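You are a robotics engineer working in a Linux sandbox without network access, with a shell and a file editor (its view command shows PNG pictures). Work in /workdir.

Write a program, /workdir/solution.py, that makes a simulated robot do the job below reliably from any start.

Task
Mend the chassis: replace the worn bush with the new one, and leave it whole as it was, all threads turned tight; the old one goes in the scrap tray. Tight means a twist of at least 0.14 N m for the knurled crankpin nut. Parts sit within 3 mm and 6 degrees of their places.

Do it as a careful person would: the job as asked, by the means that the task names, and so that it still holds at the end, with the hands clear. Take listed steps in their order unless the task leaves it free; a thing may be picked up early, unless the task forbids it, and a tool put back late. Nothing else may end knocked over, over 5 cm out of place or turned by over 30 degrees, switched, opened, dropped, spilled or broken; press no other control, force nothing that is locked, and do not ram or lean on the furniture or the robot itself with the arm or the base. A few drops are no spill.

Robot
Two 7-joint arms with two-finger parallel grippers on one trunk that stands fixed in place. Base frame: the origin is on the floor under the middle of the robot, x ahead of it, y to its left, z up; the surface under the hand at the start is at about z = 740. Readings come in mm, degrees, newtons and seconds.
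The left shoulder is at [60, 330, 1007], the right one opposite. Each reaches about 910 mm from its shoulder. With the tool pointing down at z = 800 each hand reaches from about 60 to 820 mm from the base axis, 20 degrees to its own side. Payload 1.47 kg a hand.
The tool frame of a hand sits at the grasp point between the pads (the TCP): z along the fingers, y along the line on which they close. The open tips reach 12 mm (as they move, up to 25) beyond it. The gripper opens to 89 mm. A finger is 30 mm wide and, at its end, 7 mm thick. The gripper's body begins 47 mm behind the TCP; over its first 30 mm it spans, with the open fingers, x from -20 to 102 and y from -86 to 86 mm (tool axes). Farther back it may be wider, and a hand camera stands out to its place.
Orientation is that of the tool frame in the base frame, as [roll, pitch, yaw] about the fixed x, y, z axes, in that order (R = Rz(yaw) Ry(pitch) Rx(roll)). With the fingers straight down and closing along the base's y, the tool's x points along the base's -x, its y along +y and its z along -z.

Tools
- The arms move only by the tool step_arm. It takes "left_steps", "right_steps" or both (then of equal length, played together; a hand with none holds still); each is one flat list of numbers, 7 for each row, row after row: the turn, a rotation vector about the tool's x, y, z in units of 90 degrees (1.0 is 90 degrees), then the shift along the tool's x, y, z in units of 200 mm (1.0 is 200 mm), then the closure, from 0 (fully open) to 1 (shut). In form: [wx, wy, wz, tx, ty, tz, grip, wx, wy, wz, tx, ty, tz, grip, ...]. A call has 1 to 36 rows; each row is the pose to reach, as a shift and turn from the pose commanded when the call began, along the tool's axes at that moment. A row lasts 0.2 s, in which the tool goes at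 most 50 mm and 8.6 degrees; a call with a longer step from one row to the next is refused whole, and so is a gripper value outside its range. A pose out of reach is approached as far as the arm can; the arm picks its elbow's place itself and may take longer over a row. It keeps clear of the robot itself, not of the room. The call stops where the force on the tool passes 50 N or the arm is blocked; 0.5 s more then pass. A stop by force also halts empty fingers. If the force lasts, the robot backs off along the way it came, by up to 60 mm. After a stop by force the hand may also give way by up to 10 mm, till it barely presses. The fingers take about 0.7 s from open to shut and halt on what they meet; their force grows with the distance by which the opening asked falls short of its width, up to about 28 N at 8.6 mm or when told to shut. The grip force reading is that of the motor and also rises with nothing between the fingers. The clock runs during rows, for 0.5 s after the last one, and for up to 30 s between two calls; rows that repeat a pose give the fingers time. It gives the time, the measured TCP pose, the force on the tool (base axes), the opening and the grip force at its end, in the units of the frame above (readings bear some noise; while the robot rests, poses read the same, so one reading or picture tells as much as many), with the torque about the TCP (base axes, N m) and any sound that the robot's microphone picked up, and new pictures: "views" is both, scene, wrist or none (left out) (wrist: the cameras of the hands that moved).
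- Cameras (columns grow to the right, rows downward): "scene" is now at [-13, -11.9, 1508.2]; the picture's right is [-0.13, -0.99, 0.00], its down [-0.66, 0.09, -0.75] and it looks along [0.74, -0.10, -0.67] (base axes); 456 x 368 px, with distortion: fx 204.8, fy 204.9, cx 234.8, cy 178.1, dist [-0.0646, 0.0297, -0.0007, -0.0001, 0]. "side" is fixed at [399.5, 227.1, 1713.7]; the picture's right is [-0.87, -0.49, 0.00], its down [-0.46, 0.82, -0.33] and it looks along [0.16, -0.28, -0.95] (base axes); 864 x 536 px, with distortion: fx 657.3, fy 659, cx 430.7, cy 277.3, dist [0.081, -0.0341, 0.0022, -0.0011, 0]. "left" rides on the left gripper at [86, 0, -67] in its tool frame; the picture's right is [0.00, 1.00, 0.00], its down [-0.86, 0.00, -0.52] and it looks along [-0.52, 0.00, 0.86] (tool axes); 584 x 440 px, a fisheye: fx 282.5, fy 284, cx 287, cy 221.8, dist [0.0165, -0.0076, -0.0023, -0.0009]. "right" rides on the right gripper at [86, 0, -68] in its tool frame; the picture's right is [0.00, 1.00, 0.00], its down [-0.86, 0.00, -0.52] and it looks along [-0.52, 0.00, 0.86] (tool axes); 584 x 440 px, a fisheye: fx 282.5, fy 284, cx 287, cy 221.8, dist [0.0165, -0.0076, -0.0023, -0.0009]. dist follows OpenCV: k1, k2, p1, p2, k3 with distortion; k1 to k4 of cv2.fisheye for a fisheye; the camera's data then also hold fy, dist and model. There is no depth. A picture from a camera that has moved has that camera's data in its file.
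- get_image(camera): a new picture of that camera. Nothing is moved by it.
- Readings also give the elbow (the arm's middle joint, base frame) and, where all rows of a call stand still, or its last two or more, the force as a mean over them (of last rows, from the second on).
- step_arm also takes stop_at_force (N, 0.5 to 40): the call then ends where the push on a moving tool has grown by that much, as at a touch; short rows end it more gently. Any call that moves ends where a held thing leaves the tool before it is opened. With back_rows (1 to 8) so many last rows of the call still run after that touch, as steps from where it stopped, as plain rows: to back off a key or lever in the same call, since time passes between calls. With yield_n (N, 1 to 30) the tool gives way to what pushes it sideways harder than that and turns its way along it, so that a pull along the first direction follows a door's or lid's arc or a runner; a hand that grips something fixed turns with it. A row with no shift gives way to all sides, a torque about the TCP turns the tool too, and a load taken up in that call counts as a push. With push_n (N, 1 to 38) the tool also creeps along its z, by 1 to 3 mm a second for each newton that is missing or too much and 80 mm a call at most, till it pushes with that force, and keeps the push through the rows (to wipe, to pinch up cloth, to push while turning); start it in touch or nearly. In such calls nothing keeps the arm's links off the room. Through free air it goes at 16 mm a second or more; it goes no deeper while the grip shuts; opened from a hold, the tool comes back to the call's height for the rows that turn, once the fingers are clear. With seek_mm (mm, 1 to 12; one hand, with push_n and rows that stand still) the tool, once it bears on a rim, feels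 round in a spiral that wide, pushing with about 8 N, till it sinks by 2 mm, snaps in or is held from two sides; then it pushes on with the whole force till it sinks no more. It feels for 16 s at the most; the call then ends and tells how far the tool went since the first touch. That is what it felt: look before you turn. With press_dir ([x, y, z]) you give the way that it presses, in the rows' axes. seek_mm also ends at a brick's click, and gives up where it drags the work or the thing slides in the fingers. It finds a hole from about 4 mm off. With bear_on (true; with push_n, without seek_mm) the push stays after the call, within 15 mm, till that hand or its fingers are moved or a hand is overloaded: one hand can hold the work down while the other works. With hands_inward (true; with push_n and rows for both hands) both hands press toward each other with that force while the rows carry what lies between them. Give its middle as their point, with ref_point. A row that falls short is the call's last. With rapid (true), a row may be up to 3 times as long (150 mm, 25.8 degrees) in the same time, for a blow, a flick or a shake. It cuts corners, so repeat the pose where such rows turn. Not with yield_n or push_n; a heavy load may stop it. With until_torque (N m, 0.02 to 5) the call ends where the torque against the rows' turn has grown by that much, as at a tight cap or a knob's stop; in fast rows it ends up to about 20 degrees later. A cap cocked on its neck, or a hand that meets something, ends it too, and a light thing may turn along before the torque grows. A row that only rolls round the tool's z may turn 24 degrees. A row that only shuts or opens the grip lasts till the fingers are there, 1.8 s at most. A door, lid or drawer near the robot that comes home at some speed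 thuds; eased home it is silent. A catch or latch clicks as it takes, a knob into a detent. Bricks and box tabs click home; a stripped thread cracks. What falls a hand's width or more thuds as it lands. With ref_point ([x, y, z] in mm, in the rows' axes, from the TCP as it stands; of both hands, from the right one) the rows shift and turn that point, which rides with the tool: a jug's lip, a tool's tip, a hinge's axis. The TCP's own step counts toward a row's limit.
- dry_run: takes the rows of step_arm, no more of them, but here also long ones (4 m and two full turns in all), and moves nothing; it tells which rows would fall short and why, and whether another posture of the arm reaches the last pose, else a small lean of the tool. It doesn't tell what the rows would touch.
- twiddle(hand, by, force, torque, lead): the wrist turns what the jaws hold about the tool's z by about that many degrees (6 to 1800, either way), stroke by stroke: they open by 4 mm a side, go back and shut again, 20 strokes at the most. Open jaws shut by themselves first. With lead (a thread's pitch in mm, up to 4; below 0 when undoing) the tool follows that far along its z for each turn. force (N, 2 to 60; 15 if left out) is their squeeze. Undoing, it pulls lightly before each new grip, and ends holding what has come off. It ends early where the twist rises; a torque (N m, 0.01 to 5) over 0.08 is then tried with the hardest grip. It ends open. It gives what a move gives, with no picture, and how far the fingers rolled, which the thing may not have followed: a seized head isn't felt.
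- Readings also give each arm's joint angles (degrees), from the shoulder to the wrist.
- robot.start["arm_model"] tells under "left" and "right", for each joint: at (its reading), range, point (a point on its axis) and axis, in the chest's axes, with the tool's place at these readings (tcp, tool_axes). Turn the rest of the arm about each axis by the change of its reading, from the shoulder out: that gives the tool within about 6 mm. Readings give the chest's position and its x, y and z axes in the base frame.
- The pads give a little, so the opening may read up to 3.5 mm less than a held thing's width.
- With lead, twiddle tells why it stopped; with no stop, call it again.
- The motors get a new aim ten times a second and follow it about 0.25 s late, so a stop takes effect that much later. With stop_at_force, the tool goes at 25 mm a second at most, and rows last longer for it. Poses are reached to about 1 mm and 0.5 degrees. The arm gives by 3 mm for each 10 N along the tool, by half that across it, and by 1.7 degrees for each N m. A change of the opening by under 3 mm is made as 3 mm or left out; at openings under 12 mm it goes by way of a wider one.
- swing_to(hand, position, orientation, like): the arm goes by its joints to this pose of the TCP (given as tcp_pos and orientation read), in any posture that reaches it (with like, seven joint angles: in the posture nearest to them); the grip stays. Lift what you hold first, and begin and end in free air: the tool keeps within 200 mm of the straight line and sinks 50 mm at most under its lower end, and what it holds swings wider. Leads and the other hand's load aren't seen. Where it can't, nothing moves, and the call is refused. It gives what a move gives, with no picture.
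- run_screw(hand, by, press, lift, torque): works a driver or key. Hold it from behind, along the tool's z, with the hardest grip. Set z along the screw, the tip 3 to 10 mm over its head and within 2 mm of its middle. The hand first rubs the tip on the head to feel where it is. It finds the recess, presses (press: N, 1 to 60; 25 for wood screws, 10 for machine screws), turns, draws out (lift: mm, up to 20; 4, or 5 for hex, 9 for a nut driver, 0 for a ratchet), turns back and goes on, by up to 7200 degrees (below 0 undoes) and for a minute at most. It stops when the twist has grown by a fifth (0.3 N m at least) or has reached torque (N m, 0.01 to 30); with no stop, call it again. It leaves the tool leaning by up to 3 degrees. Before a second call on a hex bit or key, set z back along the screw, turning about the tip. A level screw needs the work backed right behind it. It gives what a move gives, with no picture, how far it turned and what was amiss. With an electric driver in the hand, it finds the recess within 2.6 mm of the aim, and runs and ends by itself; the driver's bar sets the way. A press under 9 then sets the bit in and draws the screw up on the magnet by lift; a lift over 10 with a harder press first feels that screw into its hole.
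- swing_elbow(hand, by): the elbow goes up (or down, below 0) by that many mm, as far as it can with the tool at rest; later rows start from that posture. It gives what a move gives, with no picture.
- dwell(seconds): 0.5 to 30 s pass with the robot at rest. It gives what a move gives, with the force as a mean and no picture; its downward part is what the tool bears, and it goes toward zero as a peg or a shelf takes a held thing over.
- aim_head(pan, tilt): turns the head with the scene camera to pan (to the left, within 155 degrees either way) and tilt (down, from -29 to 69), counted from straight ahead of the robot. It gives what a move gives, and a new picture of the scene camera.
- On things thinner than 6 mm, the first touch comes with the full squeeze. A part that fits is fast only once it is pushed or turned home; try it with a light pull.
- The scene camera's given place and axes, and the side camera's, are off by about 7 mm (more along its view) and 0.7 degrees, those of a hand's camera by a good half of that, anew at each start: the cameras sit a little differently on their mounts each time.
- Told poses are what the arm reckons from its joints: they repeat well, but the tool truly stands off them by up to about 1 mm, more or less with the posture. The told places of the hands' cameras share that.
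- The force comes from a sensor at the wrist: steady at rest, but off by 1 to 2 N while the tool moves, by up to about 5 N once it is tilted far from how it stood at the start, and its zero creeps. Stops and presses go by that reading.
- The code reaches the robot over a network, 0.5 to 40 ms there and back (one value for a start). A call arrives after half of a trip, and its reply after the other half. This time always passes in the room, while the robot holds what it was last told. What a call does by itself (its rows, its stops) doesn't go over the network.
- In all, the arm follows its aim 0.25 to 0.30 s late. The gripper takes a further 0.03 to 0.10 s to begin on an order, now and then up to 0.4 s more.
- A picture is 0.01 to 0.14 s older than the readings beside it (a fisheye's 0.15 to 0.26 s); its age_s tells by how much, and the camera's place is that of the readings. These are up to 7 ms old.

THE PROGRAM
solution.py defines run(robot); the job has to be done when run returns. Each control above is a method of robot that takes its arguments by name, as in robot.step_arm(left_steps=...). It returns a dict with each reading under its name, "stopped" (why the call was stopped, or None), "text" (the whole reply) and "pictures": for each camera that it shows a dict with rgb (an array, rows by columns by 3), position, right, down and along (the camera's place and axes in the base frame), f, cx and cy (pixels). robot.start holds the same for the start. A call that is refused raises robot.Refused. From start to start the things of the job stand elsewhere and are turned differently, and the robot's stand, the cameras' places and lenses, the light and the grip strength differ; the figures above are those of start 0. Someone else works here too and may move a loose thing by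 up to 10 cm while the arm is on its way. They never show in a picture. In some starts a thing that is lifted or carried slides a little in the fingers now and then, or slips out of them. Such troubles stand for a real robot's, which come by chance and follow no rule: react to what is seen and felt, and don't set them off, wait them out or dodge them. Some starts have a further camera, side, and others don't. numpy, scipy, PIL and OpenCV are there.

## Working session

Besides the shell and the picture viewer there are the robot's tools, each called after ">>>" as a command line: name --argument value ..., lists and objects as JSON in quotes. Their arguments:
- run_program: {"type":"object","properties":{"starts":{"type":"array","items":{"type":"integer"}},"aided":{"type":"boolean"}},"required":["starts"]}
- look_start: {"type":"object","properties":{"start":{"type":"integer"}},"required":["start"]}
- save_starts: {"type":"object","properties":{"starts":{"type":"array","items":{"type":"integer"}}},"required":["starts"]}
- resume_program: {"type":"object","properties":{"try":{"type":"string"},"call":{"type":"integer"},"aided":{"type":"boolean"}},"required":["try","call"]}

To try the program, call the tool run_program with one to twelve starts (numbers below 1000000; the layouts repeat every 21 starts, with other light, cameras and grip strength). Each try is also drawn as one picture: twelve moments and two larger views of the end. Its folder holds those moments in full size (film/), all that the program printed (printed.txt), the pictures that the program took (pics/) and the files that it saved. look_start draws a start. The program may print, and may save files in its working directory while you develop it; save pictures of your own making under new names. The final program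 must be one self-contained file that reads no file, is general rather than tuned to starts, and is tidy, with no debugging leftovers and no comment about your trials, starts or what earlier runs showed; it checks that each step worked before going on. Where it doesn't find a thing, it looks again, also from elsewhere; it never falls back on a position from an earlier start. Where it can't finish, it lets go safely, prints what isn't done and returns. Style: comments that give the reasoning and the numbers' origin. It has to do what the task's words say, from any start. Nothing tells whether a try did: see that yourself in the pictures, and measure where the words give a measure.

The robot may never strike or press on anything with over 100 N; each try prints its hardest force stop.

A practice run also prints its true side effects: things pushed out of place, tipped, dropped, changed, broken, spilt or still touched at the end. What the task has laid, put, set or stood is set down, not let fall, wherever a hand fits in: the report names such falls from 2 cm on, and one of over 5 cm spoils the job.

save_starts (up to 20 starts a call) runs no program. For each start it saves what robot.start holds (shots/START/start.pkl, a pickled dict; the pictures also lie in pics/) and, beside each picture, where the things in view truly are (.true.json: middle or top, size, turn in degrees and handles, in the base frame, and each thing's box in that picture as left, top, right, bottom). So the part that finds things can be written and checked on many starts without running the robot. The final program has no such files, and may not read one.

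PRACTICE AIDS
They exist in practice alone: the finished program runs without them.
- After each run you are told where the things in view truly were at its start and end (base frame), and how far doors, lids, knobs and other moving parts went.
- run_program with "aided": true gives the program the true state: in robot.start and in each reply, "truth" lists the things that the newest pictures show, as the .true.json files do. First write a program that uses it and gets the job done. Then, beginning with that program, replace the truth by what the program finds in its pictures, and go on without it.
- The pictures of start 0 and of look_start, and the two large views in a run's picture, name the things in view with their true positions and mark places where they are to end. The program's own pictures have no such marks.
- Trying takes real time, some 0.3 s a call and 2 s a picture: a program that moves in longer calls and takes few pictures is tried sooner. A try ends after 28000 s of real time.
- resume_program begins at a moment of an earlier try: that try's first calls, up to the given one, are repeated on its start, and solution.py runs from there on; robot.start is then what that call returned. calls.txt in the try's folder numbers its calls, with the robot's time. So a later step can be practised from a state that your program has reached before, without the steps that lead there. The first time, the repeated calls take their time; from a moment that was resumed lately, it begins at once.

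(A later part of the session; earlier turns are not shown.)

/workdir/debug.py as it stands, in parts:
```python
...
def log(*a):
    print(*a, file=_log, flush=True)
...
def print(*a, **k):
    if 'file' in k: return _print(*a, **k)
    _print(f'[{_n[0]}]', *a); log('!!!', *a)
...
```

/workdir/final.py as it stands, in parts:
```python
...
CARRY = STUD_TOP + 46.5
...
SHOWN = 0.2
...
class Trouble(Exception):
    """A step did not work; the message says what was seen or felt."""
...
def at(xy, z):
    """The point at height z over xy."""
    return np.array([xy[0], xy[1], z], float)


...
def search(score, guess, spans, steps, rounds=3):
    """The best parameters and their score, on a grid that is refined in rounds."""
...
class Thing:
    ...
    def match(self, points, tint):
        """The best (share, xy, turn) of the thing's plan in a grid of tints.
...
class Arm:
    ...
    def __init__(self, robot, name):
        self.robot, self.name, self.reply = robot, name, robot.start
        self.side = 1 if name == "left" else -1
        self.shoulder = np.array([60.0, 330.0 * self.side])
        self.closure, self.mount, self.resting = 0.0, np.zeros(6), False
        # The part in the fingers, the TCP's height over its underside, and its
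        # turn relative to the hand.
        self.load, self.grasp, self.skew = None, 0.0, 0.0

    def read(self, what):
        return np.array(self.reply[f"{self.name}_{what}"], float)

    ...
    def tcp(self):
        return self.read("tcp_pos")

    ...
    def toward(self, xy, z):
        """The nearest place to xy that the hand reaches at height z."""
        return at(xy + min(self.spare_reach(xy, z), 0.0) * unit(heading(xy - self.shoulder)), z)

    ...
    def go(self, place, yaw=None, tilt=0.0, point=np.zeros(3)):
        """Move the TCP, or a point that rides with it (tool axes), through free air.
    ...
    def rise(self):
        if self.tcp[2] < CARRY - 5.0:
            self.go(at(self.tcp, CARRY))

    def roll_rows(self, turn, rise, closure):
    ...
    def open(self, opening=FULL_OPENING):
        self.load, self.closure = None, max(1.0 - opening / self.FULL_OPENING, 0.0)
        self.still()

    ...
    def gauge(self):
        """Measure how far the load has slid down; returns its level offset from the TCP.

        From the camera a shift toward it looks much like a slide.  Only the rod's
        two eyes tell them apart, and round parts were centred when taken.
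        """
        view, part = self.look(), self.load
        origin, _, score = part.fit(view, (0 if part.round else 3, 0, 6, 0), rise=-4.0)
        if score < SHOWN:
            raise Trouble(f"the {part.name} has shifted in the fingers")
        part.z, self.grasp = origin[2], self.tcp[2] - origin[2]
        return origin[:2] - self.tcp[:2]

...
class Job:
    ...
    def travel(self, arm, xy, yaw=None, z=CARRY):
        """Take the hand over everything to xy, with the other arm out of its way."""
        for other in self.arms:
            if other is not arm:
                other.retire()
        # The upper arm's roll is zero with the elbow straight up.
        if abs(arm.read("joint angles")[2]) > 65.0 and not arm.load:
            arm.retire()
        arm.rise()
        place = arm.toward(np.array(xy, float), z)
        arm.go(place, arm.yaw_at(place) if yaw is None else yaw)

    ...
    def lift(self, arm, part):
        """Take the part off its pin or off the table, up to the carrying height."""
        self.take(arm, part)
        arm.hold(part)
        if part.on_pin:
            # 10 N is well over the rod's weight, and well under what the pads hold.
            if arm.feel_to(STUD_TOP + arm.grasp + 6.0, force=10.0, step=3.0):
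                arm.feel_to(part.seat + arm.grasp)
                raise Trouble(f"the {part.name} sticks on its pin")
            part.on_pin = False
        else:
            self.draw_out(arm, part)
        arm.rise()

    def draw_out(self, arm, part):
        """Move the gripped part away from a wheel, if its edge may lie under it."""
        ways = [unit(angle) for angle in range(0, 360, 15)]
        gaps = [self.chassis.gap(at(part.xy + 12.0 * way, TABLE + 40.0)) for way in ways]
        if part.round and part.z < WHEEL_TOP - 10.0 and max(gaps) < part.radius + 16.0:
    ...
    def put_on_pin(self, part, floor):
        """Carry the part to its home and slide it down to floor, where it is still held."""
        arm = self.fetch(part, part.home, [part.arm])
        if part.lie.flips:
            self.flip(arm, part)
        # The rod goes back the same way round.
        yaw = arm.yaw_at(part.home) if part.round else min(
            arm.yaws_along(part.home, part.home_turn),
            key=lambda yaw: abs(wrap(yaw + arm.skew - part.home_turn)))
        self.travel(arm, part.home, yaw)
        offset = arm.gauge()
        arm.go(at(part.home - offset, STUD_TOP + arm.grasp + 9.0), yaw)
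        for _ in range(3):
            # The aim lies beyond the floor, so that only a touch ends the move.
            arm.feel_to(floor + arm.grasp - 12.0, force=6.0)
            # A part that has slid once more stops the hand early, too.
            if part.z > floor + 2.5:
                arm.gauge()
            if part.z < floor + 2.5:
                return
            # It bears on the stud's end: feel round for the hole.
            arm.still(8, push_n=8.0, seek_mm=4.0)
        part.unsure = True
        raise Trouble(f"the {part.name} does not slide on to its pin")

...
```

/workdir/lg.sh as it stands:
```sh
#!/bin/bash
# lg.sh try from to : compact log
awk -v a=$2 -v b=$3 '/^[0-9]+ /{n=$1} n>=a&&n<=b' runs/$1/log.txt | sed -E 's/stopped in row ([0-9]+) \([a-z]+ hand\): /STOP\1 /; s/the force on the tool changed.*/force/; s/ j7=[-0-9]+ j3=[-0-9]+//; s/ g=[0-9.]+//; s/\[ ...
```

```bash
cd /workdir && ./lg.sh 027_start2002 86 104 150 | grep -v "^ [|]"; echo ...;  ./lg.sh 027_start2002 132 140 190 | grep -v "^ [|]"; echo ...; ./lg.sh 027_start2002 238 264 190 | grep -v "^ [|]"
```

```text
86 166s l roll<stroke<remove_nut p=[609.1 29.8 851. ] yaw=332 F=[0.1 -0.5 0.1] Mz=0.00 w=25.6 
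87 168s l feel_to<comes_off<remove_nut p=[608.9 30.1 858.3] yaw=332 F=[0.2 -0.3 0.1] Mz=-0.01 w=25.6 
88 168s l go<rise<travel p=[608.6 30.6 875. ] yaw=332 F=[-0.1 0.2 -0.1] Mz=0.00 w=25.6 
89 172s l roll<go<travel p=[609.3 30.1 875.7] yaw=6 F=[0.2 0.2 0.3] Mz=0.01 w=25.6 
90 174s l go<travel<put_aside p=[490.2 108.6 874.7] yaw=8 F=[0.3 -0.2 -0.4] Mz=0.00 w=25.6 
91 176s l still<look<look p=[489.2 110.1 874.6] yaw=8 F=[0.2 -0.1 -0.2] Mz=0.00 w=25.6 
 T newbush[605,230,747]y-33t0 crankpin[609,-170,808]y-90t0 shortcou[609,-70,810]y-90t0 knurledc[489,110,854]y53t0 knurledc[609,-170,822]y-90t0 wornbus
 match new bush share=0.97 [599.3 226.3] 0
92 180s l feel_to<set_down<put_aside p=[489.6 109.5 786.9] yaw=8 F=[0.1 0. -0.3] Mz=0.00 w=25.6 
93 182s l feel_to<set_down<put_aside p=[489.3 109.6 770.2] yaw=8 F=[0.1 0.3 0.3] Mz=0.00 w=25.6 STOP8 force
94 183s l feel_to<set_down<put_aside p=[489.2 109.6 770.2] yaw=8 F=[-0.2 0.3 0.8] Mz=0.00 w=25.6 STOP3 force
95 184s l still<open<set_down p=[489.2 109.6 770.2] yaw=8 F=[0.2 0.1 0.2] Mz=0.00 w=39.6 
96 186s l go<rise<set_down p=[489. 109.8 874.5] yaw=8 F=[-0.6 -0.2 -0.2] Mz=0.01 w=39.6 
97 187s l go<retire<travel p=[489.5 109.7 961.1] yaw=8 F=[-0.5 -0.6 0.1] Mz=0.01 w=39.6 
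98 189s l travel<take<remove_nut p=[569.5 358.2 1020.5] yaw=38 F=[0.2 0.1 0.1] Mz=0.00 w=39.6 
99 191s r go<travel<take p=[608.3 -169. 874.6] yaw=-19 F=[-0.4 -0.2 -0.1] Mz=0.00 w=88.8 
100 192s r still<open<take p=[608.4 -168.8 874.8] yaw=-19 F=[-0.2 -0.1 -0.1] Mz=0.00 w=40.0 
101 193s r go<take<remove_nut p=[608.3 -169.9 874.6] yaw=-19 F=[-0.2 -0.1 -0.2] Mz=0.00 w=40.0 
102 195s r feel_to<take<remove_nut p=[609. -170. 843.3] yaw=-19 F=[-0.3 0. -0.2] Mz=0.00 w=40.0 
103 196s r still<shut<shut_on p=[608.4 -169.1 842.7] yaw=-19 F=[-0.4 2.4 -0.2] Mz=0.00 w=26.0 
104 201s r regrip<stroke<remove_nut p=[608.6 -169.3 843.1] yaw=-321 F=[0.9 0.4 -0.3] Mz=0.04 w=26.0 
...
132 277s r feel_to<take<lift p=[608.5 -68.9 832.1] yaw=-90 F=[0. -0.1 -0.2] Mz=-0.01 w=30.0 
133 278s r still<shut<shut_on p=[608.5 -68.9 832. ] yaw=-90 F=[0.2 -0.1 -0.3] Mz=-0.03 w=16.0 
134 281s r feel_to<lift<remove_rod p=[608.6 -68.5 861.7] yaw=-90 F=[0. 0.1 -3.6] Mz=-0.01 w=16.0 
135 282s r go<rise<lift p=[608.4 -68.9 875.2] yaw=-90 F=[0.1 0. 0. ] Mz=0.00 w=0.0 STOP1 the held thing left the tool; the commanded pose is now the measured one
!!! Trouble: the rod slipped from the fingers.
136 283s r still<open<let_go p=[608.4 -68.9 875.2] yaw=-90 F=[0. -0.1 -0.1] Mz=0.00 w=38.0 
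137 285s r roll<go<travel p=[607.9 -68.5 874.8] yaw=-9 F=[0.3 -0.2 -0.2] Mz=0.00 w=38.0 
138 285s r go<travel<look_at p=[609.3 -69.1 875. ] yaw=-10 F=[0.1 0.3 -0.2] Mz=-0.01 w=38.0 
139 286s r still<open<look_at p=[609.5 -69.7 875.7] yaw=-10 F=[0. -0.1 -0.3] Mz=-0.01 w=60.0 
140 287s r still<look<look p=[609.5 -69.7 875.6] yaw=-10 F=[-0.1 0. -0.2] Mz=-0.01 w=60.0 
 T newbush[605,230,747]y-33t0 crankpin[609,-170,808]y-93t0 shortcou[608,-70,815]y-90t16 knurledc[489,110,746]y51t0 knurledc[471,-190,746]y-32t0 wornbush[609,30,808]y-91t0 scraptra[567,-349,7
 match rod share=0.00 [608.4 -68.9] 168
...
238 445s r travel<take<lift p=[569.9 -360.2 1020.4] yaw=-38 F=[0.3 -0.2 -0.3] Mz=0.00 w=59.6 
239 448s l go<travel<take p=[488.9 113.1 875.3] yaw=8 F=[-0.3 -0.3 0.3] Mz=-0.02 w=60.0 
240 448s l still<open<take p=[488.9 113.2 875.3] yaw=8 F=[-0.2 -0.2 0.4] Mz=-0.01 w=40.0 
241 449s l still<look<look p=[488.9 113.2 875.3] yaw=8 F=[-0.2 -0.2 0.1] Mz=-0.02 w=40.0 
 T newbush[609,30,808]y-51t0 crankpin[610,-170,808]y-93t0 shortcou[610,-70,810]y-90t0 knurledc[489,110,746]y51t0 knurledc[471,-190,746]y-32t0 wornbush[570,-351,751]y-127t0 scraptra[567,-349,
 match left nut share=0.96 [489.2 109.6] 0
242 454s l feel_to<take<lift p=[489.3 112.6 802.4] yaw=8 F=[-0.5 0. 0.1] Mz=-0.01 w=40.0 
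243 454s l still<look<look p=[489.4 112.6 802.7] yaw=8 F=[-0.5 -0.3 0.2] Mz=-0.02 w=40.0 
 T newbush[609,30,808]y-51t0 crankpin[610,-170,808]y-93t0 shortcou[610,-70,810]y-90t0 knurledc[489,110,746]y51t0 knurledc[471,-190,746]y-32t0 wornbush[570,-351,751]y-127t0 scraptra[567,-349,
 fit left nut score=0.39 [488.29, 109.02, 740.0] dz=0.0 turn=-352.00 spans=(8, 8, 0, 0)
244 455s l go<take<lift p=[488.1 109.5 802.7] yaw=8 F=[-0.1 -0.2 0.3] Mz=-0.01 w=40.0 
245 458s l feel_to<take<lift p=[488.4 109.6 766.7] yaw=8 F=[-0.4 0.1 0.5] Mz=-0.01 w=40.0 
246 459s l still<shut<shut_on p=[488.6 109.5 766.5] yaw=8 F=[-0.3 -0.4 0.3] Mz=-0.01 w=25.6 
247 460s l go<rise<lift p=[488. 110.1 874.6] yaw=8 F=[-0.3 0. 0.1] Mz=-0.01 w=25.6 
248 461s l go<travel<put_on_pin p=[610.1 29.9 875.1] yaw=7 F=[0. -0.3 0.2] Mz=-0.01 w=25.6 
249 462s l still<look<look p=[608.9 29.3 875.8] yaw=6 F=[-0.2 -0.3 -0.2] Mz=-0.02 w=25.6 
 T newbush[609,30,808]y-51t0 crankpin[610,-170,808]y-93t0 shortcou[610,-70,810]y-90t0 knurledc[609,29,856]y49t0 knurledc[471,-190,746]y-32t0 wornbush[570,-351,751]y-127t0 scraptra[567,-349,7
 fit left nut score=0.33 [608.9, 29.3, 849.97] dz=0.7 turn=-353.90 spans=(0, 0, 6, 0)
250 463s l go<put_on_pin<fit_nut p=[609.8 30.3 863.6] yaw=7 F=[-0.3 -0.4 0. ] Mz=-0.01 w=25.6 
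251 465s l feel_to<put_on_pin<fit_nut p=[609.4 29.8 853. ] yaw=7 F=[-1.2 -0.2 0.5] Mz=-0.01 w=25.6 STOP9 force
252 467s l feel_to<put_on_pin<fit_nut p=[609.1 30.1 852.4] yaw=7 F=[-0.7 -0.2 -0.2] Mz=-0.01 w=25.6 STOP4 force
253 468s l still<look<look p=[609.1 29.9 852.6] yaw=7 F=[-0.9 -0.3 -0.3] Mz=-0.01 w=25.6 
 T newbush[609,30,808]y-51t0 crankpin[610,-170,808]y-93t0 shortcou[610,-70,810]y-90t0 knurledc[610,30,832]y50t0 knurledc[471,-190,746]y-32t0 wornbush[570,-351,751]y-127t0 scraptra[567,-349,7
 fit left nut score=0.39 [609.1, 29.9, 826.89] dz=0.1 turn=-353.40 spans=(0, 0, 6, 0)
254 485s l still<put_on_pin<fit_nut p=[608.7 30.4 848.8] yaw=6 F=[-11.4 -9.4 9.7] Mz=-0.02 w=25.6 
255 486s l feel_to<put_on_pin<fit_nut p=[611. 30.7 845.7] yaw=6 F=[0.3 -0.8 -2. ] Mz=0.00 w=25.6 STOP6 force
256 488s l feel_to<put_on_pin<fit_nut p=[611. 30.7 845.7] yaw=6 F=[-0.5 0.1 0. ] Mz=0.00 w=25.6 STOP5 force
257 489s l go<rise<travel p=[612.7 28.8 881.5] yaw=6 F=[0.4 -1.5 3.7] Mz=0.00 w=25.6 
258 490s l go<travel<put_aside p=[408.1 92.4 871. ] yaw=46 F=[0. -0.1 0.1] Mz=-0.01 w=25.6 
259 491s l still<look<look p=[408.6 92.4 870.9] yaw=45 F=[-0.3 -0.2 -0.1] Mz=-0.01 w=25.6 
 T newbush[609,30,808]y-51t0 crankpin[610,-170,808]y-93t0 shortcou[610,-70,810]y-90t0 knurledc[407,91,855]y88t1 knurledc[471,-190,746]y-32t0 wornbush[570,-351,751]y-127t0 scraptra[567,-349,7
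260 496s l feel_to<set_down<put_aside p=[408.4 92.4 785.3] yaw=45 F=[-0.3 0.2 -0.2] Mz=-0.01 w=25.6 
261 498s l feel_to<set_down<put_aside p=[408.9 92.4 765.5] yaw=45 F=[-0.4 0. 0.8] Mz=-0.01 w=25.6 STOP10 force
262 499s l feel_to<set_down<put_aside p=[408.8 92.5 765.5] yaw=45 F=[-0.6 0.3 0.6] Mz=0.00 w=25.6 STOP3 force
263 500s l still<open<set_down p=[408.8 92.5 765.5] yaw=45 F=[-0.4 0. 0.5] Mz=0.00 w=39.6 
264 501s l go<rise<set_down p=[407.7 92.8 874.5] yaw=45 F=[-0.4 0.1 0.1] Mz=-0.01 w=39.6 
```

```bash
cd /workdir && ./lg.sh 027_start2003 232 272 210 | grep -v "^ [|]"
```

```text
232 442s l feel_to<take<lift p=[565.4 60.3 802.2] yaw=94 F=[0.3 0.3 0. ] Mz=-0.01 w=29.9 
233 443s l still<look<look p=[565.5 60.2 802.5] yaw=94 F=[0.1 0.3 0.1] Mz=0.00 w=29.9 
 T newbush[609,180,808]y124t0 crankpin[609,-20,808]y-90t0 shortcou[566,62,745]y-87t0 knurledc[470,212,746]y50t0 knurledc[489,-90,746]y-35t0 wornbush[603,-283,751]y-148t0 scraptra[600,-283,754]y-87t0
 fit rod score=0.36 [565.4, 60.86, 740.0] dz=0.0 turn=92.43 spans=(8, 8, 0, 4)
234 444s l go<take<lift p=[564.9 60.8 802.4] yaw=93 F=[0.5 0.3 0.4] Mz=-0.01 w=29.9 
235 447s l feel_to<take<lift p=[565. 60.6 767.1] yaw=92 F=[0.3 0.3 -0.1] Mz=0.00 w=29.9 
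236 448s l still<shut<shut_on p=[565. 60.7 767.2] yaw=93 F=[0.7 0.5 0.1] Mz=0.05 w=16.1 
237 449s l go<rise<lift p=[565.3 59.9 876.5] yaw=92 F=[0.5 0.2 0.4] Mz=-0.01 w=0.0 STOP3 the held thing left the tool; the commanded pose is now the measured one
!!! Trouble: the rod slipped from the fingers.
238 450s l still<open<let_go p=[564.8 60. 876.2] yaw=93 F=[0.5 0.3 0.2] Mz=0.00 w=38.0 
239 451s l roll<go<travel p=[565.1 60.1 876.3] yaw=7 F=[0.4 0.4 0.1] Mz=0.00 w=38.0 
240 452s l go<travel<look_at p=[565.5 60. 875.6] yaw=7 F=[0.7 0.2 -0.1] Mz=0.00 w=38.0 
241 453s l still<open<look_at p=[565.6 60. 875.6] yaw=7 F=[0.9 0.2 0.5] Mz=0.00 w=60.0 
242 454s l still<look<look p=[565.5 60. 875.6] yaw=7 F=[0.8 0.3 0.3] Mz=0.00 w=60.0 
 T newbush[609,180,808]y124t0 crankpin[609,-20,808]y-90t0 shortcou[547,67,745]y-87t0 knurledc[470,212,746]y50t0 knurledc[489,-90,746]y-35t0 wornbush[603,-283,751]y-148t0 scraptra[600,-283,754]y-87t0
 match rod share=0.77 [547.8 67.4] 94
243 456s l go<travel<look_at p=[547.9 67.5 874.9] yaw=7 F=[0.3 0.7 -0.3] Mz=0.00 w=60.0 
244 456s l still<open<look_at p=[548.1 67.4 875. ] yaw=7 F=[0.4 0.2 0. ] Mz=0.00 w=60.0 
245 457s l still<look<look p=[548.1 67.5 875. ] yaw=7 F=[0.3 0.3 0. ] Mz=0.00 w=60.0 
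 T newbush[609,180,808]y124t0 crankpin[609,-20,808]y-90t0 shortcou[547,67,745]y-87t0 knurledc[470,212,746]y50t0 knurledc[489,-90,746]y-35t0 wornbush[603,-283,751]y-148t0 scraptra[600,-283,754]y-87t0
246 459s l roll<go<travel p=[548.4 67.3 874.7] yaw=97 F=[0.4 0.1 -0.1] Mz=0.00 w=60.0 
247 460s l go<travel<look_at p=[547.3 66.8 874.5] yaw=96 F=[0. 0.2 0.2] Mz=-0.02 w=60.0 
248 460s l still<open<look_at p=[547.4 66.8 874.5] yaw=96 F=[0. 0.2 0.1] Mz=0.00 w=60.0 
249 461s l still<look<look p=[547.4 66.8 874.5] yaw=96 F=[0.1 0.2 0.1] Mz=-0.01 w=60.0 
 T newbush[609,180,808]y124t0 crankpin[609,-20,808]y-90t0 shortcou[547,67,745]y-87t0 knurledc[470,212,746]y50t0 knurledc[489,-90,746]y-35t0 wornbush[603,-283,751]y-148t0 scraptra[600,-283,754]y-87t0
 fit rod score=0.46 [546.02, 66.17, 740.0] dz=0.0 turn=92.94 spans=(14, 14, 0, 6)
 fit rod score=0.48 [546.81, 66.07, 740.0] dz=0.0 turn=92.94 spans=(14, 14, 0, 6)
 tell_lie rod rod_outline [547.8 67.4] 94.49999999999999 score=0.47
250 464s l roll<go<travel p=[547.4 67.9 875. ] yaw=275 F=[0. 0.4 -0.1] Mz=0.01 w=60.0 
251 465s l go<travel<take p=[548.1 66.8 874.7] yaw=274 F=[0.2 0.5 0.2] Mz=0.00 w=60.0 
252 466s l still<open<take p=[547.9 66.7 874.5] yaw=274 F=[0.6 0.1 0.2] Mz=0.00 w=29.9 
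253 467s l still<look<look p=[547.9 66.7 874.5] yaw=274 F=[0.4 0. 0. ] Mz=0.01 w=29.9 
 T newbush[609,180,808]y124t0 crankpin[609,-20,808]y-90t0 shortcou[547,67,745]y-87t0 knurledc[470,212,746]y50t0 knurledc[489,-90,746]y-35t0 wornbush[603,-283,751]y-148t0 scraptra[600,-283,754]y-87t0
 match rod share=0.81 [547.8 64.9] 92
254 472s l feel_to<take<lift p=[547.8 66.5 802. ] yaw=274 F=[0.3 0.2 0. ] Mz=0.01 w=29.9 
255 473s l still<look<look p=[547.7 66.3 802.1] yaw=274 F=[0.2 0.1 0.1] Mz=0.00 w=29.9 
 T newbush[609,180,808]y124t0 crankpin[609,-20,808]y-90t0 shortcou[547,67,745]y-87t0 knurledc[470,212,746]y50t0 knurledc[489,-90,746]y-35t0 wornbush[603,-283,751]y-148t0 scraptra[600,-283,754]y-87t0
 fit rod score=0.56 [547.18, 66.92, 740.0] dz=0.0 turn=92.81 spans=(8, 8, 0, 4)
256 474s l go<take<lift p=[547.5 67.5 801.8] yaw=273 F=[0.3 0.1 0. ] Mz=0.01 w=29.9 
257 476s l feel_to<take<lift p=[546.8 67.7 767.5] yaw=273 F=[0.3 0.2 0.2] Mz=0.00 w=29.9 
258 478s l still<shut<shut_on p=[546.6 67.6 767.4] yaw=273 F=[0.6 -0.1 0.4] Mz=0.03 w=16.1 
259 479s l go<rise<lift p=[546.8 67.2 875. ] yaw=273 F=[0.7 0. -3.1] Mz=-0.01 w=16.1 
260 480s l go<travel<put_on_pin p=[603.1 77.2 872. ] yaw=268 F=[-10.2 -0.3 -3. ] Mz=-1.02 w=19.6 
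261 481s l still<look<look p=[604.2 77.3 872.5] yaw=268 F=[-9.9 -0.2 -2.3] Mz=-0.99 w=19.6 
 T newbush[609,180,808]y124t0 crankpin[609,-20,808]y-90t0 shortcou[603,76,849]y-99t13 knurledc[470,212,746]y50t0 knurledc[489,-90,746]y-35t0 wornbush[603,-283,751]y-148t0 scraptra[600,-283,754]y-87t0
 fit rod score=0.14 [604.26, 79.01, 837.83] dz=-7.3 turn=88.10 spans=(3, 0, 6, 0)
!!! Trouble: the rod has shifted in the fingers.
262 483s l go<travel<put_aside p=[397.4 25.6 872.1] yaw=270 F=[-0.1 0. -2.9] Mz=-0.01 w=16.1 
!!! Trouble: the left hand fell short of [390. 30. 875.]: out of reach.
263 484s l go<travel<put_aside p=[389.8 49.6 875.3] yaw=270 F=[0.1 0.2 -2.9] Mz=0.01 w=16.1 
264 484s l still<look<look p=[389.9 49.3 875.4] yaw=270 F=[0.2 0.3 -2.8] Mz=0.00 w=16.1 
 T newbush[609,180,808]y124t0 crankpin[609,-20,808]y-90t0 shortcou[390,49,852]y-90t13 knurledc[470,212,746]y50t0 knurledc[489,-90,746]y-35t0 wornbush[603,-283,751]y-148t0 scraptra[600,-283,754]y-87t0
 match right nut share=0.73 [490.9 -92.5] 0
265 489s l feel_to<set_down<put_aside p=[389.6 50.4 789.3] yaw=270 F=[0.3 1.3 1.5] Mz=0.02 w=16.1 
266 492s l feel_to<set_down<put_aside p=[389.2 50.1 769. ] yaw=270 F=[-0.2 1.1 -0.7] Mz=-0.05 w=16.1 STOP10 force
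267 493s l feel_to<set_down<put_aside p=[389.7 49.5 769.2] yaw=270 F=[0. 0.5 -0.9] Mz=-0.05 w=16.1 STOP3 force
268 494s l still<open<set_down p=[389.9 50.2 769.2] yaw=270 F=[0.1 0.2 0.2] Mz=0.01 w=29.7 
269 495s l go<rise<set_down p=[389.9 50.7 874.4] yaw=270 F=[0.5 0.1 0.2] Mz=0.00 w=29.7 
270 497s l roll<go<travel p=[389.9 50.6 874.4] yaw=90 F=[0.1 0.7 0.1] Mz=0.01 w=29.7 
271 498s l go<travel<take p=[389.7 48.7 874.4] yaw=90 F=[0.4 0. 0.3] Mz=0.01 w=29.7 
272 499s l still<open<take p=[389.7 48.9 874.5] yaw=90 F=[0.2 0.1 0.3] Mz=0.01 w=29.7 
```

```bash
cd /workdir && cat > t15.py <<'E'
import glob,re,collections
import numpy as np
rows=collections.defaultdict(list); tilts=[]; seeks=[]; n=0
for d in sorted(glob.glob('runs/0*')):
    try: L=open(d+'/log.txt').read().split('\n')
    except: continue
    k=int(d[5:8])
    if k<12: continue
    n+=1
    name=None; first=False
    for i,l in enumerate(L):
        m=re.match(r'\s+fit (.*?) score=(\S+) \[(.*?)\] dz=(\S+) .*spans=\((\d), 0, 6, 0\)',l)
        if m:
            p=[x for x in L[max(0,i-4):i] if re.match(r'\d+ ',x)][-1]
            tz=float(re.search(r'p=\[(.*?)\]',p)[1].split()[2]); z=float(m[3].split(',')[2])
            if tz>870:
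                name=m[1]; grasp=tz-z; first=True
                t=[x for x in L[i-3:i] if x.startswith('    T')]
                if name=='rod':
                    tt=re.search(r'shortcou\S*t(\d+)',t[-1]) if t else None
                    tilts.append((d[5:],float(m[2]),float(m[4]),int(tt[1]) if tt else None))
        if first and 'feel_to<put_on_pin' in l and 'feel_to<put_on_pin' not in ''.join(x for x in L[i+1:i+4] if re.match(r'\d+ ',x))[:60]:
            z=float(re.search(r'p=\[(.*?)\]',l)[1].split()[2])-grasp
            floor={'rod':805,'new bush':801}.get(name,824)
            rows['nut' if 'nut' in name else name].append((round(z-floor,1),d[5:])); first=False
        if 'still<put_on_pin' in l: seeks.append((d[5:],name))
print(n,'logs')
for k,v in rows.items():
    a=np.array([x[0] for x in v]); print(k,len(a),np.percentile(a,[0,5,50,95,100]),[x for x in v if abs(x[0])>1.8])
print('seeks',seeks)
s=np.array([t[1] for t in tilts]); print(len(s),np.percentile(s,[0,5,50,100]),[t for t in tilts if (t[3] or 0)>0 or t[1]<0.3 or abs(t[2])>2])
E
python t15.py
```

```text
120 logs
nut 102 [-8.3   -7.895  0.2    1.09   4.   ] [(-7.9, '017_start0'), (-7.5, '017_start0'), (-8.0, '017_start10'), (-8.2, '017_start4'), (-7.6, '018_start10'), (-7.8, '018_start10'), (-7.3, '018_start12'), (-7.6, '018_start17'), (-6.7, '018_start3'), (3.2, '018_start3'), (-8.3, '018_start4'), (-7.7, '018_start5'), (-7.2, '018_start7'), (2.5, '019_start39'), (4.0, '025_start47'), (2.9, '027_start2001'), (2.6, '027_start2002'), (-7.6, '027_start2002'), (-8.3, '027_start2002'), (-8.3, '027_start2005')]
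new bush 60 [-1.0000e-01 -5.0000e-03  8.0000e-01  1.4705e+01  2.4600e+01] [(13.4, '019_start26'), (14.0, '021_start9'), (24.6, '022_start2'), (14.2, '022_start2'), (14.8, '022_start2'), (14.5, '022_start2'), (15.0, '022_start2'), (14.4, '022_start2'), (14.6, '022_start2'), (14.7, '022_start2'), (13.7, '022_start5'), (13.0, '025_start47'), (13.6, '027_start2006')]
rod 38 [-3.   -1.49  0.15  1.1   1.5 ] [(-2.0, '023_start6'), (-3.0, '025_start58')]
seeks [('015_start1', None), ('015_start1', None), ('015_start1', None), ('015_start10', None), ('015_start10', None), ('015_start10', None), ('015_start11', None), ('015_start4', None), ('015_start4', None), ('015_start4', None), ('015_start7', None), ('015_start7', None), ('015_start7', None), ('015_start7', None), ('015_start7', None), ('015_start7', None), ('018_start3', 'left nut'), ('019_start26', 'new bush'), ('019_start39', 'right nut'), ('021_start9', 'new bush'), ('022_start2', 'new bush'), ('022_start2', 'new bush'), ('022_start2', 'new bush'), ('022_start2', 'new bush'), ('022_start2', 'new bush'), ('022_start2', 'new bush'), ('022_start2', 'new bush'), ('022_start2', 'new bush'), ('022_start2', 'new bush'), ('022_start2', 'new bush'), ('022_start2', 'new bush'), ('022_start2', 'new bush'), ('022_start2', 'new bush'), ('022_start2', 'new bush'), ('022_start2', 'new bush'), ('022_start2', 'new bush'), ('022_start2', 'new bush'), ('022_start2', 'new bush'), ('022_start2', 'new bush'), ('022_start2', 'new bush'), ('022_start2', 'new bush'), ('022_start2', 'new bush'), ('022_start2', 'new bush'), ('022_start2', 'new bush'), ('022_start5', 'new bush'), ('025_start47', 'new bush'), ('025_start47', 'left nut'), ('027_start2001', 'right nut'), ('027_start2002', 'left nut'), ('027_start2006', 'new bush')]
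39 [0.14  0.299 0.42  0.52 ] [('019_start21', 0.4, 0.7, 1), ('019_start23', 0.45, 0.7, 1), ('019_start24', 0.43, -1.1, 1), ('019_start36', 0.36, 0.8, 1), ('019_start37', 0.29, -1.2, 0), ('023_start13', 0.42, 0.1, 1), ('023_start4', 0.42, 0.4, 1), ('023_start6', 0.38, -2.0, 1), ('023_start8', 0.37, -1.4, 1), ('025_start58', 0.42, -5.5, None), ('027_start2003', 0.14, -7.3, 13), ('027_start2004', 0.44, -0.2, 1), ('027_start2005', 0.44, -4.6, 0), ('027_start2006', 0.3, 0.6, 1)]
```

```bash
cd /workdir && cat > t16.py <<'E'
import glob,re,sys
import numpy as np
np.set_printoptions(precision=2,suppress=True,linewidth=200)
R=[]
for d in sorted(glob.glob('runs/0*')):
    k=int(d[5:8])
    if k not in map(int,sys.argv[1:]): continue
    try: L=open(d+'/log.txt').read().split('\n')
    except: continue
    pins=[(l.split()[1][0],np.array(eval(re.search(r'pin=(\[.*?\])',l)[1]))) for l in L if 'circle' in l and 'pin=' in l][:2]
    C=[(l.split()[3],np.array(re.search(r'p=\[(.*?)\]',l)[1].split(),float),l) for l in L if re.match(r'\d+ \d+s',l)]
    for i,(f,p,l) in enumerate(C):
        if f.startswith('go<put_on_pin'):
            a,home=min(pins,key=lambda x:np.linalg.norm(x[1]-p[:2]))
            if np.linalg.norm(home-p[:2])>20: continue
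            true=np.array([609 if home[0]<630 else 659, round((home[1]-30)/50)*50+30])
            seek=any('still<put_on_pin' in c[0] for c in C[i+1:i+6])
            R.append([*(C[i-1][1][:2]-home),*(p[:2]-home),*(C[i+1][1][:2]-home),*(home-true),seek])
            if seek: print(d[5:],l.split()[0],np.array(R[-1]))
R=np.array(R,float); print(len(R)); print('cols: look-home, go-home, stop-home, home-true'); print(R.mean(0)); print(R.std(0))
print(np.corrcoef(np.r_[R[:,0],R[:,1]],np.r_[R[:,2],R[:,3]])[0,1],np.corrcoef(np.r_[R[:,2],R[:,3]],np.r_[R[:,4],R[:,5]])[0,1],np.corrcoef(np.r_[R[:,0],R[:,1]],np.r_[R[:,4],R[:,5]])[0,1])
E
python t16.py 19 23 25 27
```

```text
019_start26 159 [ 0.35  0.35  1.05  0.15  0.45  0.05 -0.15 -0.35  1.  ]
019_start39 266 [ 0.4   0.33  0.8  -0.97  0.4  -0.37 -0.1  -0.33  1.  ]
025_start47 179 [-0.64 -0.38  1.06 -0.68  0.46 -0.28  0.44  1.28  1.  ]
025_start47 226 [ 0.66  0.62  0.26 -0.78  0.16 -0.78  0.44  1.28  1.  ]
027_start2001 285 [-0.56  0.41  0.84  0.61  0.64  0.41 -0.04  0.29  1.  ]
027_start2002 250 [ 0.06 -0.73  0.96  0.27  0.56 -0.23 -0.16  0.03  1.  ]
027_start2006 199 [-0.15  0.13  0.15  0.13 -0.05  0.23 -0.15 -0.53  1.  ]
116
cols: look-home, go-home, stop-home, home-true
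[ 0.2   0.05  0.16 -0.01  0.24 -0.01 -0.09  0.12  0.06]
[0.54 0.5  0.4  0.46 0.34 0.25 0.34 0.48 0.24]
-0.23374441928109657 0.32579834910298033 -0.08647387022052326
```

```bash
cd /workdir && for a in "025_start47 181 185" "025_start47 228 232" "027_start2001 287 291" "027_start2006 201 205" "027_start2002 254 254" "019_start39 268 272"; do ./lg.sh $a 250 | grep -v "^ T"; echo; done
```

```text
181 358s l feel_to<put_on_pin<fit p=[610. 31.2 844.4] yaw=6 F=[-0.2 0.3 -0.3] Mz=-0.02 w=20.0 STOP4 force
182 358s l still<look<look p=[610.1 31. 844.7] yaw=6 F=[-0.1 0.3 -0.3] Mz=-0.02 w=20.0 
 fit new bush score=0.48 [610.1, 31.0, 814.46] dz=0.2 turn=6.20 spans=(0, 0, 6, 0)
183 361s l still<put_on_pin<fit p=[609.8 31.2 832. ] yaw=6 F=[-0.3 0.5 0.4] Mz=-0.01 w=20.0 STOP8 it sank and bears again, or is held from two sides; the commanded pose is now the measured one
 | the left tool went since the first touch: [-0.3, 0.3, -12.6]
184 363s l feel_to<put_on_pin<fit p=[609.7 31.2 832. ] yaw=6 F=[-0.3 0.5 0.5] Mz=-0.01 w=20.0 STOP4 force
185 364s l feel_to<put_on_pin<fit p=[609.7 31.2 832. ] yaw=6 F=[-0.2 0.3 0.4] Mz=-0.01 w=20.0 STOP4 force

228 429s l feel_to<put_on_pin<fit_nut p=[609.4 30.5 853.4] yaw=7 F=[-0.9 0.6 0. ] Mz=-0.02 w=25.5 STOP4 force
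229 430s l still<look<look p=[609.4 30.5 853.4] yaw=7 F=[-1. 0.6 -0.1] Mz=-0.02 w=25.5 
 fit left nut score=0.35 [609.4, 30.5, 828.11] dz=0.1 turn=-353.40 spans=(0, 0, 6, 0)
230 437s l still<put_on_pin<fit_nut p=[608.8 31. 850. ] yaw=7 F=[-0.4 0.2 1. ] Mz=-0.02 w=25.5 STOP8 it sank and bears again, or is held from two sides; the commanded pose is now the measured one
 | the left tool went since the first touch: [-0.6, 0.4, -3.7]
231 438s l feel_to<put_on_pin<fit_nut p=[608.8 31. 850. ] yaw=7 F=[0. 0.2 0.3] Mz=-0.01 w=25.5 STOP4 force
232 439s l feel_to<put_on_pin<fit_nut p=[608.8 31. 850. ] yaw=7 F=[0. 0.2 0.5] Mz=-0.01 w=25.5 STOP4 force

287 552s r feel_to<put_on_pin<fit_nut p=[609.4 -69.4 853. ] yaw=-10 F=[-1.4 -0.5 0.6] Mz=0.01 w=26.1 STOP4 force
288 553s r still<look<look p=[609.4 -69.4 853.1] yaw=-10 F=[-1.4 -0.5 0.4] Mz=0.01 w=26.1 
 fit right nut score=0.32 [609.4, -69.4, 826.86] dz=-0.1 turn=-9.50 spans=(0, 0, 6, 0)
289 561s r still<put_on_pin<fit_nut p=[608.3 -69.9 850. ] yaw=-9 F=[-0.2 0.5 0.8] Mz=0.00 w=26.1 STOP8 it sank and bears again, or is held from two sides; the commanded pose is now the measured one
 | the right tool went since the first touch: [-1.0, -0.7, -3.4]
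290 562s r feel_to<put_on_pin<fit_nut p=[608.3 -69.9 850. ] yaw=-9 F=[-0.3 0.4 0.8] Mz=0.00 w=26.1 STOP4 force
291 563s r feel_to<put_on_pin<fit_nut p=[608.3 -69.9 850. ] yaw=-9 F=[-0.7 0.2 0.9] Mz=0.01 w=26.1 STOP3 force

201 400s l feel_to<put_on_pin<fit p=[658.6 179.7 844.4] yaw=21 F=[-0.4 -0.2 -1.1] Mz=0.00 w=20.0 STOP4 force
202 401s l still<look<look p=[659.2 179.6 845.2] yaw=21 F=[0.2 -0.3 -1.1] Mz=0.01 w=20.0 
 fit new bush score=0.47 [659.2, 179.6, 815.42] dz=0.0 turn=21.00 spans=(0, 0, 6, 0)
203 404s l still<put_on_pin<fit p=[658.2 179.6 831.5] yaw=21 F=[0.2 0.1 -0.2] Mz=0.01 w=20.0 STOP8 it sank and bears again, or is held from two sides; the commanded pose is now the measured one
 | the left tool went since the first touch: [-1.0, 0.0, -13.4]
204 406s l feel_to<put_on_pin<fit p=[658.3 179.5 831.5] yaw=21 F=[0.4 0.1 0.3] Mz=0.01 w=20.0 STOP4 force
205 407s l feel_to<put_on_pin<fit p=[658.3 179.4 831.5] yaw=21 F=[0.2 -0.2 0. ] Mz=0.01 w=20.0 STOP4 force

254 485s l still<put_on_pin<fit_nut p=[608.7 30.4 848.8] yaw=6 F=[-11.4 -9.4 9.7] Mz=-0.02 w=25.6 
 | the left tool went since the first touch: [0.0, 0.5, -1.2]

268 497s l feel_to<put_on_pin<fit_nut p=[659.1 29.5 852.4] yaw=9 F=[-0.3 0. -0.8] Mz=0.00 w=25.9 STOP4 force
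269 498s l still<look<look p=[659.1 29.5 852.7] yaw=9 F=[-0.8 0.2 -0.9] Mz=0.01 w=25.9 
 fit right nut score=0.38 [659.1, 29.5, 826.94] dz=0.1 turn=-351.40 spans=(0, 0, 6, 0)
270 509s l still<put_on_pin<fit_nut p=[658.3 29.8 849.7] yaw=7 F=[-0.5 0.4 0.2] Mz=-0.01 w=25.9 STOP8 it sank and bears again, or is held from two sides; the commanded pose is now the measured one
 | the left tool went since the first touch: [-0.5, 0.1, -0.6]
271 510s l feel_to<put_on_pin<fit_nut p=[658.3 29.8 849.7] yaw=7 F=[-0.1 0.1 0.5] Mz=-0.02 w=25.9 STOP4 force
272 511s l feel_to<put_on_pin<fit_nut p=[658.3 29.8 849.7] yaw=7 F=[0. 0.2 0.4] Mz=-0.02 w=25.9 STOP4 force
```

```bash
cd /workdir && cat > t17.py <<'E'
import glob,re,sys,collections
import numpy as np
np.set_printoptions(precision=2,suppress=True,linewidth=200)
R=collections.defaultdict(list)
def P(l): return np.array(re.search(r'p=\[(.*?)\]',l)[1].split(),float)
def rot(v,yaw):
    c,s=np.cos(np.radians(yaw)),np.sin(np.radians(yaw)); return [c*v[0]+s*v[1],-s*v[0]+c*v[1]]
for d in sorted(glob.glob('runs/0*')):
    if int(d[5:8]) not in map(int,sys.argv[1:]): continue
    try: L=open(d+'/log.txt').read().split('\n')
    except: continue
    rel=[]; 
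    for i,l in enumerate(L):
        if 'still<open<set_down' in l: rel.append((l.split()[2],P(l)[:2]))
        m=re.match(r'\s+fit (.*?) score=(\S+) \[(.*?)\] .*spans=\(8, 8, 0',l)
        if m and float(m[2])>.2:
            xy=np.array(m[3].split(',')[:2],float)
            nxt=[x for x in L[i:i+14] if re.match(r'\d+ \d+s',x)]
            sh=[x for x in nxt if 'shut' in x]
            if not sh: continue
            yaw=float(re.search(r'yaw=(\S+)',sh[0])[1]); arm=sh[0].split()[2]
            key='nut' if 'nut' in m[1] else m[1]
            R[key+' grip-measured'].append(rot(P(sh[0])[:2]-xy,yaw))
            near=[r for r in rel if np.linalg.norm(r[1]-xy)<3 and r[0]==arm]
            if near: R[key+' measured-released'].append(rot(xy-near[-1][1],yaw))
    C=[l for l in L if re.match(r'\d+ \d+s',l)]
    pins=[np.array(eval(re.search(r'pin=(\[.*?\])',l)[1])) for l in L if 'circle' in l and 'pin=' in l][:2]
    for i,l in enumerate(C):
        if 'feel_to<comes_off' in l and 'STOP' not in l and 'stopped' not in l:
            yaw=float(re.search(r'yaw=(\S+)',l)[1]); home=min(pins,key=lambda x:np.linalg.norm(x-P(l)[:2]))
            R['nut-off home-tcp (tool)'].append(rot(home-P(C[i-1])[:2],yaw))
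for k,v in R.items(): v=np.array(v); print(k,len(v),v.mean(0),v.std(0))
E
python t17.py 19 23 25 27
```

```text
rod grip-measured 80 [-0.02 -0.03] [0.41 0.39]
worn bush grip-measured 38 [0.06 0.05] [0.35 0.34]
new bush grip-measured 40 [ 0.02 -0.06] [0.36 0.36]
rod measured-released 37 [-0.32 -0.05] [0.58 0.39]
nut grip-measured 79 [ 0.12 -0.04] [0.34 0.37]
nut measured-released 73 [-0.04 -0.13] [0.49 0.26]
nut-off home-tcp (tool) 76 [-0.06 -0.11] [0.34 0.33]
worn bush measured-released 3 [0.24 0.32] [0.24 0.41]
```

```bash
cd /workdir && python - <<'E'
def sub(f,a,b):
    p='src/'+f; s=open(p).read(); assert s.count(a)==1,(f,a,s.count(a)); open(p,'w').write(s.replace(a,b))
sub('d_arm.py','''        # The part in the fingers, the TCP's height over its underside, and its
        # turn relative to the hand.
        self.load, self.grasp, self.skew = None, 0.0, 0.0
''','''        # The part in the fingers, the TCP's height over its underside, its turn
        # relative to the hand, and how much lower it may hang if it has tipped.
        self.load, self.grasp, self.skew, self.sag = None, 0.0, 0.0, 0.0
''')
sub('d_arm.py','''        if self.tcp[2] < CARRY - 5.0:
            self.go(at(self.tcp, CARRY))
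''','''        if self.tcp[2] < CARRY + self.sag - 5.0:
            self.go(at(self.tcp, CARRY + self.sag))
''')
sub('d_arm.py','''        self.load, self.closure = None, max(1.0 - opening / self.FULL_OPENING, 0.0)
''','''        self.load, self.sag = None, 0.0
        self.closure = max(1.0 - opening / self.FULL_OPENING, 0.0)
''')
sub('d_arm.py','''        """Measure how far the load has slid down; returns its level offset from the TCP.
''','''        """Measure how far the load has slid up or down; returns its level offset from the TCP.
''')
sub('d_arm.py','''(0 if part.round else 3, 0, 6, 0), rise=-4.0)
        if score < SHOWN:
            raise Trouble(f"the {part.name} has shifted in the fingers")
''','''(0 if part.round else 3, 0, 8, 0), rise=-2.0)
        if score < SHOWN:
            # Tipped by 15 degrees, the rod has one end 30 mm lower.
            self.sag = 30.0
            raise Trouble(f"the {part.name} hangs askew in the fingers")
''')
sub('e_job.py','''        place = arm.toward(np.array(xy, float), z)
''','''        place = arm.toward(np.array(xy, float), z + arm.sag)
''')
sub('e_job.py','''            self.draw_out(arm, part)
        arm.rise()

    def draw_out''','''            self.draw_out(arm, part)
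        arm.rise()
        # A long part may have tipped in the fingers, and would then catch on the studs.
        if not part.round:
            arm.gauge()

    def draw_out''')
sub('e_job.py','''            # A part that has slid once more stops the hand early, too.
            if part.z > floor + 2.5:
''','''            # If the part has slid in the fingers, the hand's height misleads.
            if abs(part.z - floor) > 2.5:
''')
E
sed -i 's/spans=\\((\\d), 0, 6, 0\\)/spans=\\((\\d), 0, [68], 0\\)/' t15.py; ./build.sh; awk '{ if (length($0)>100) print FNR": "length($0)": "$0 }' final.py
```

```text
1393 final.py
```

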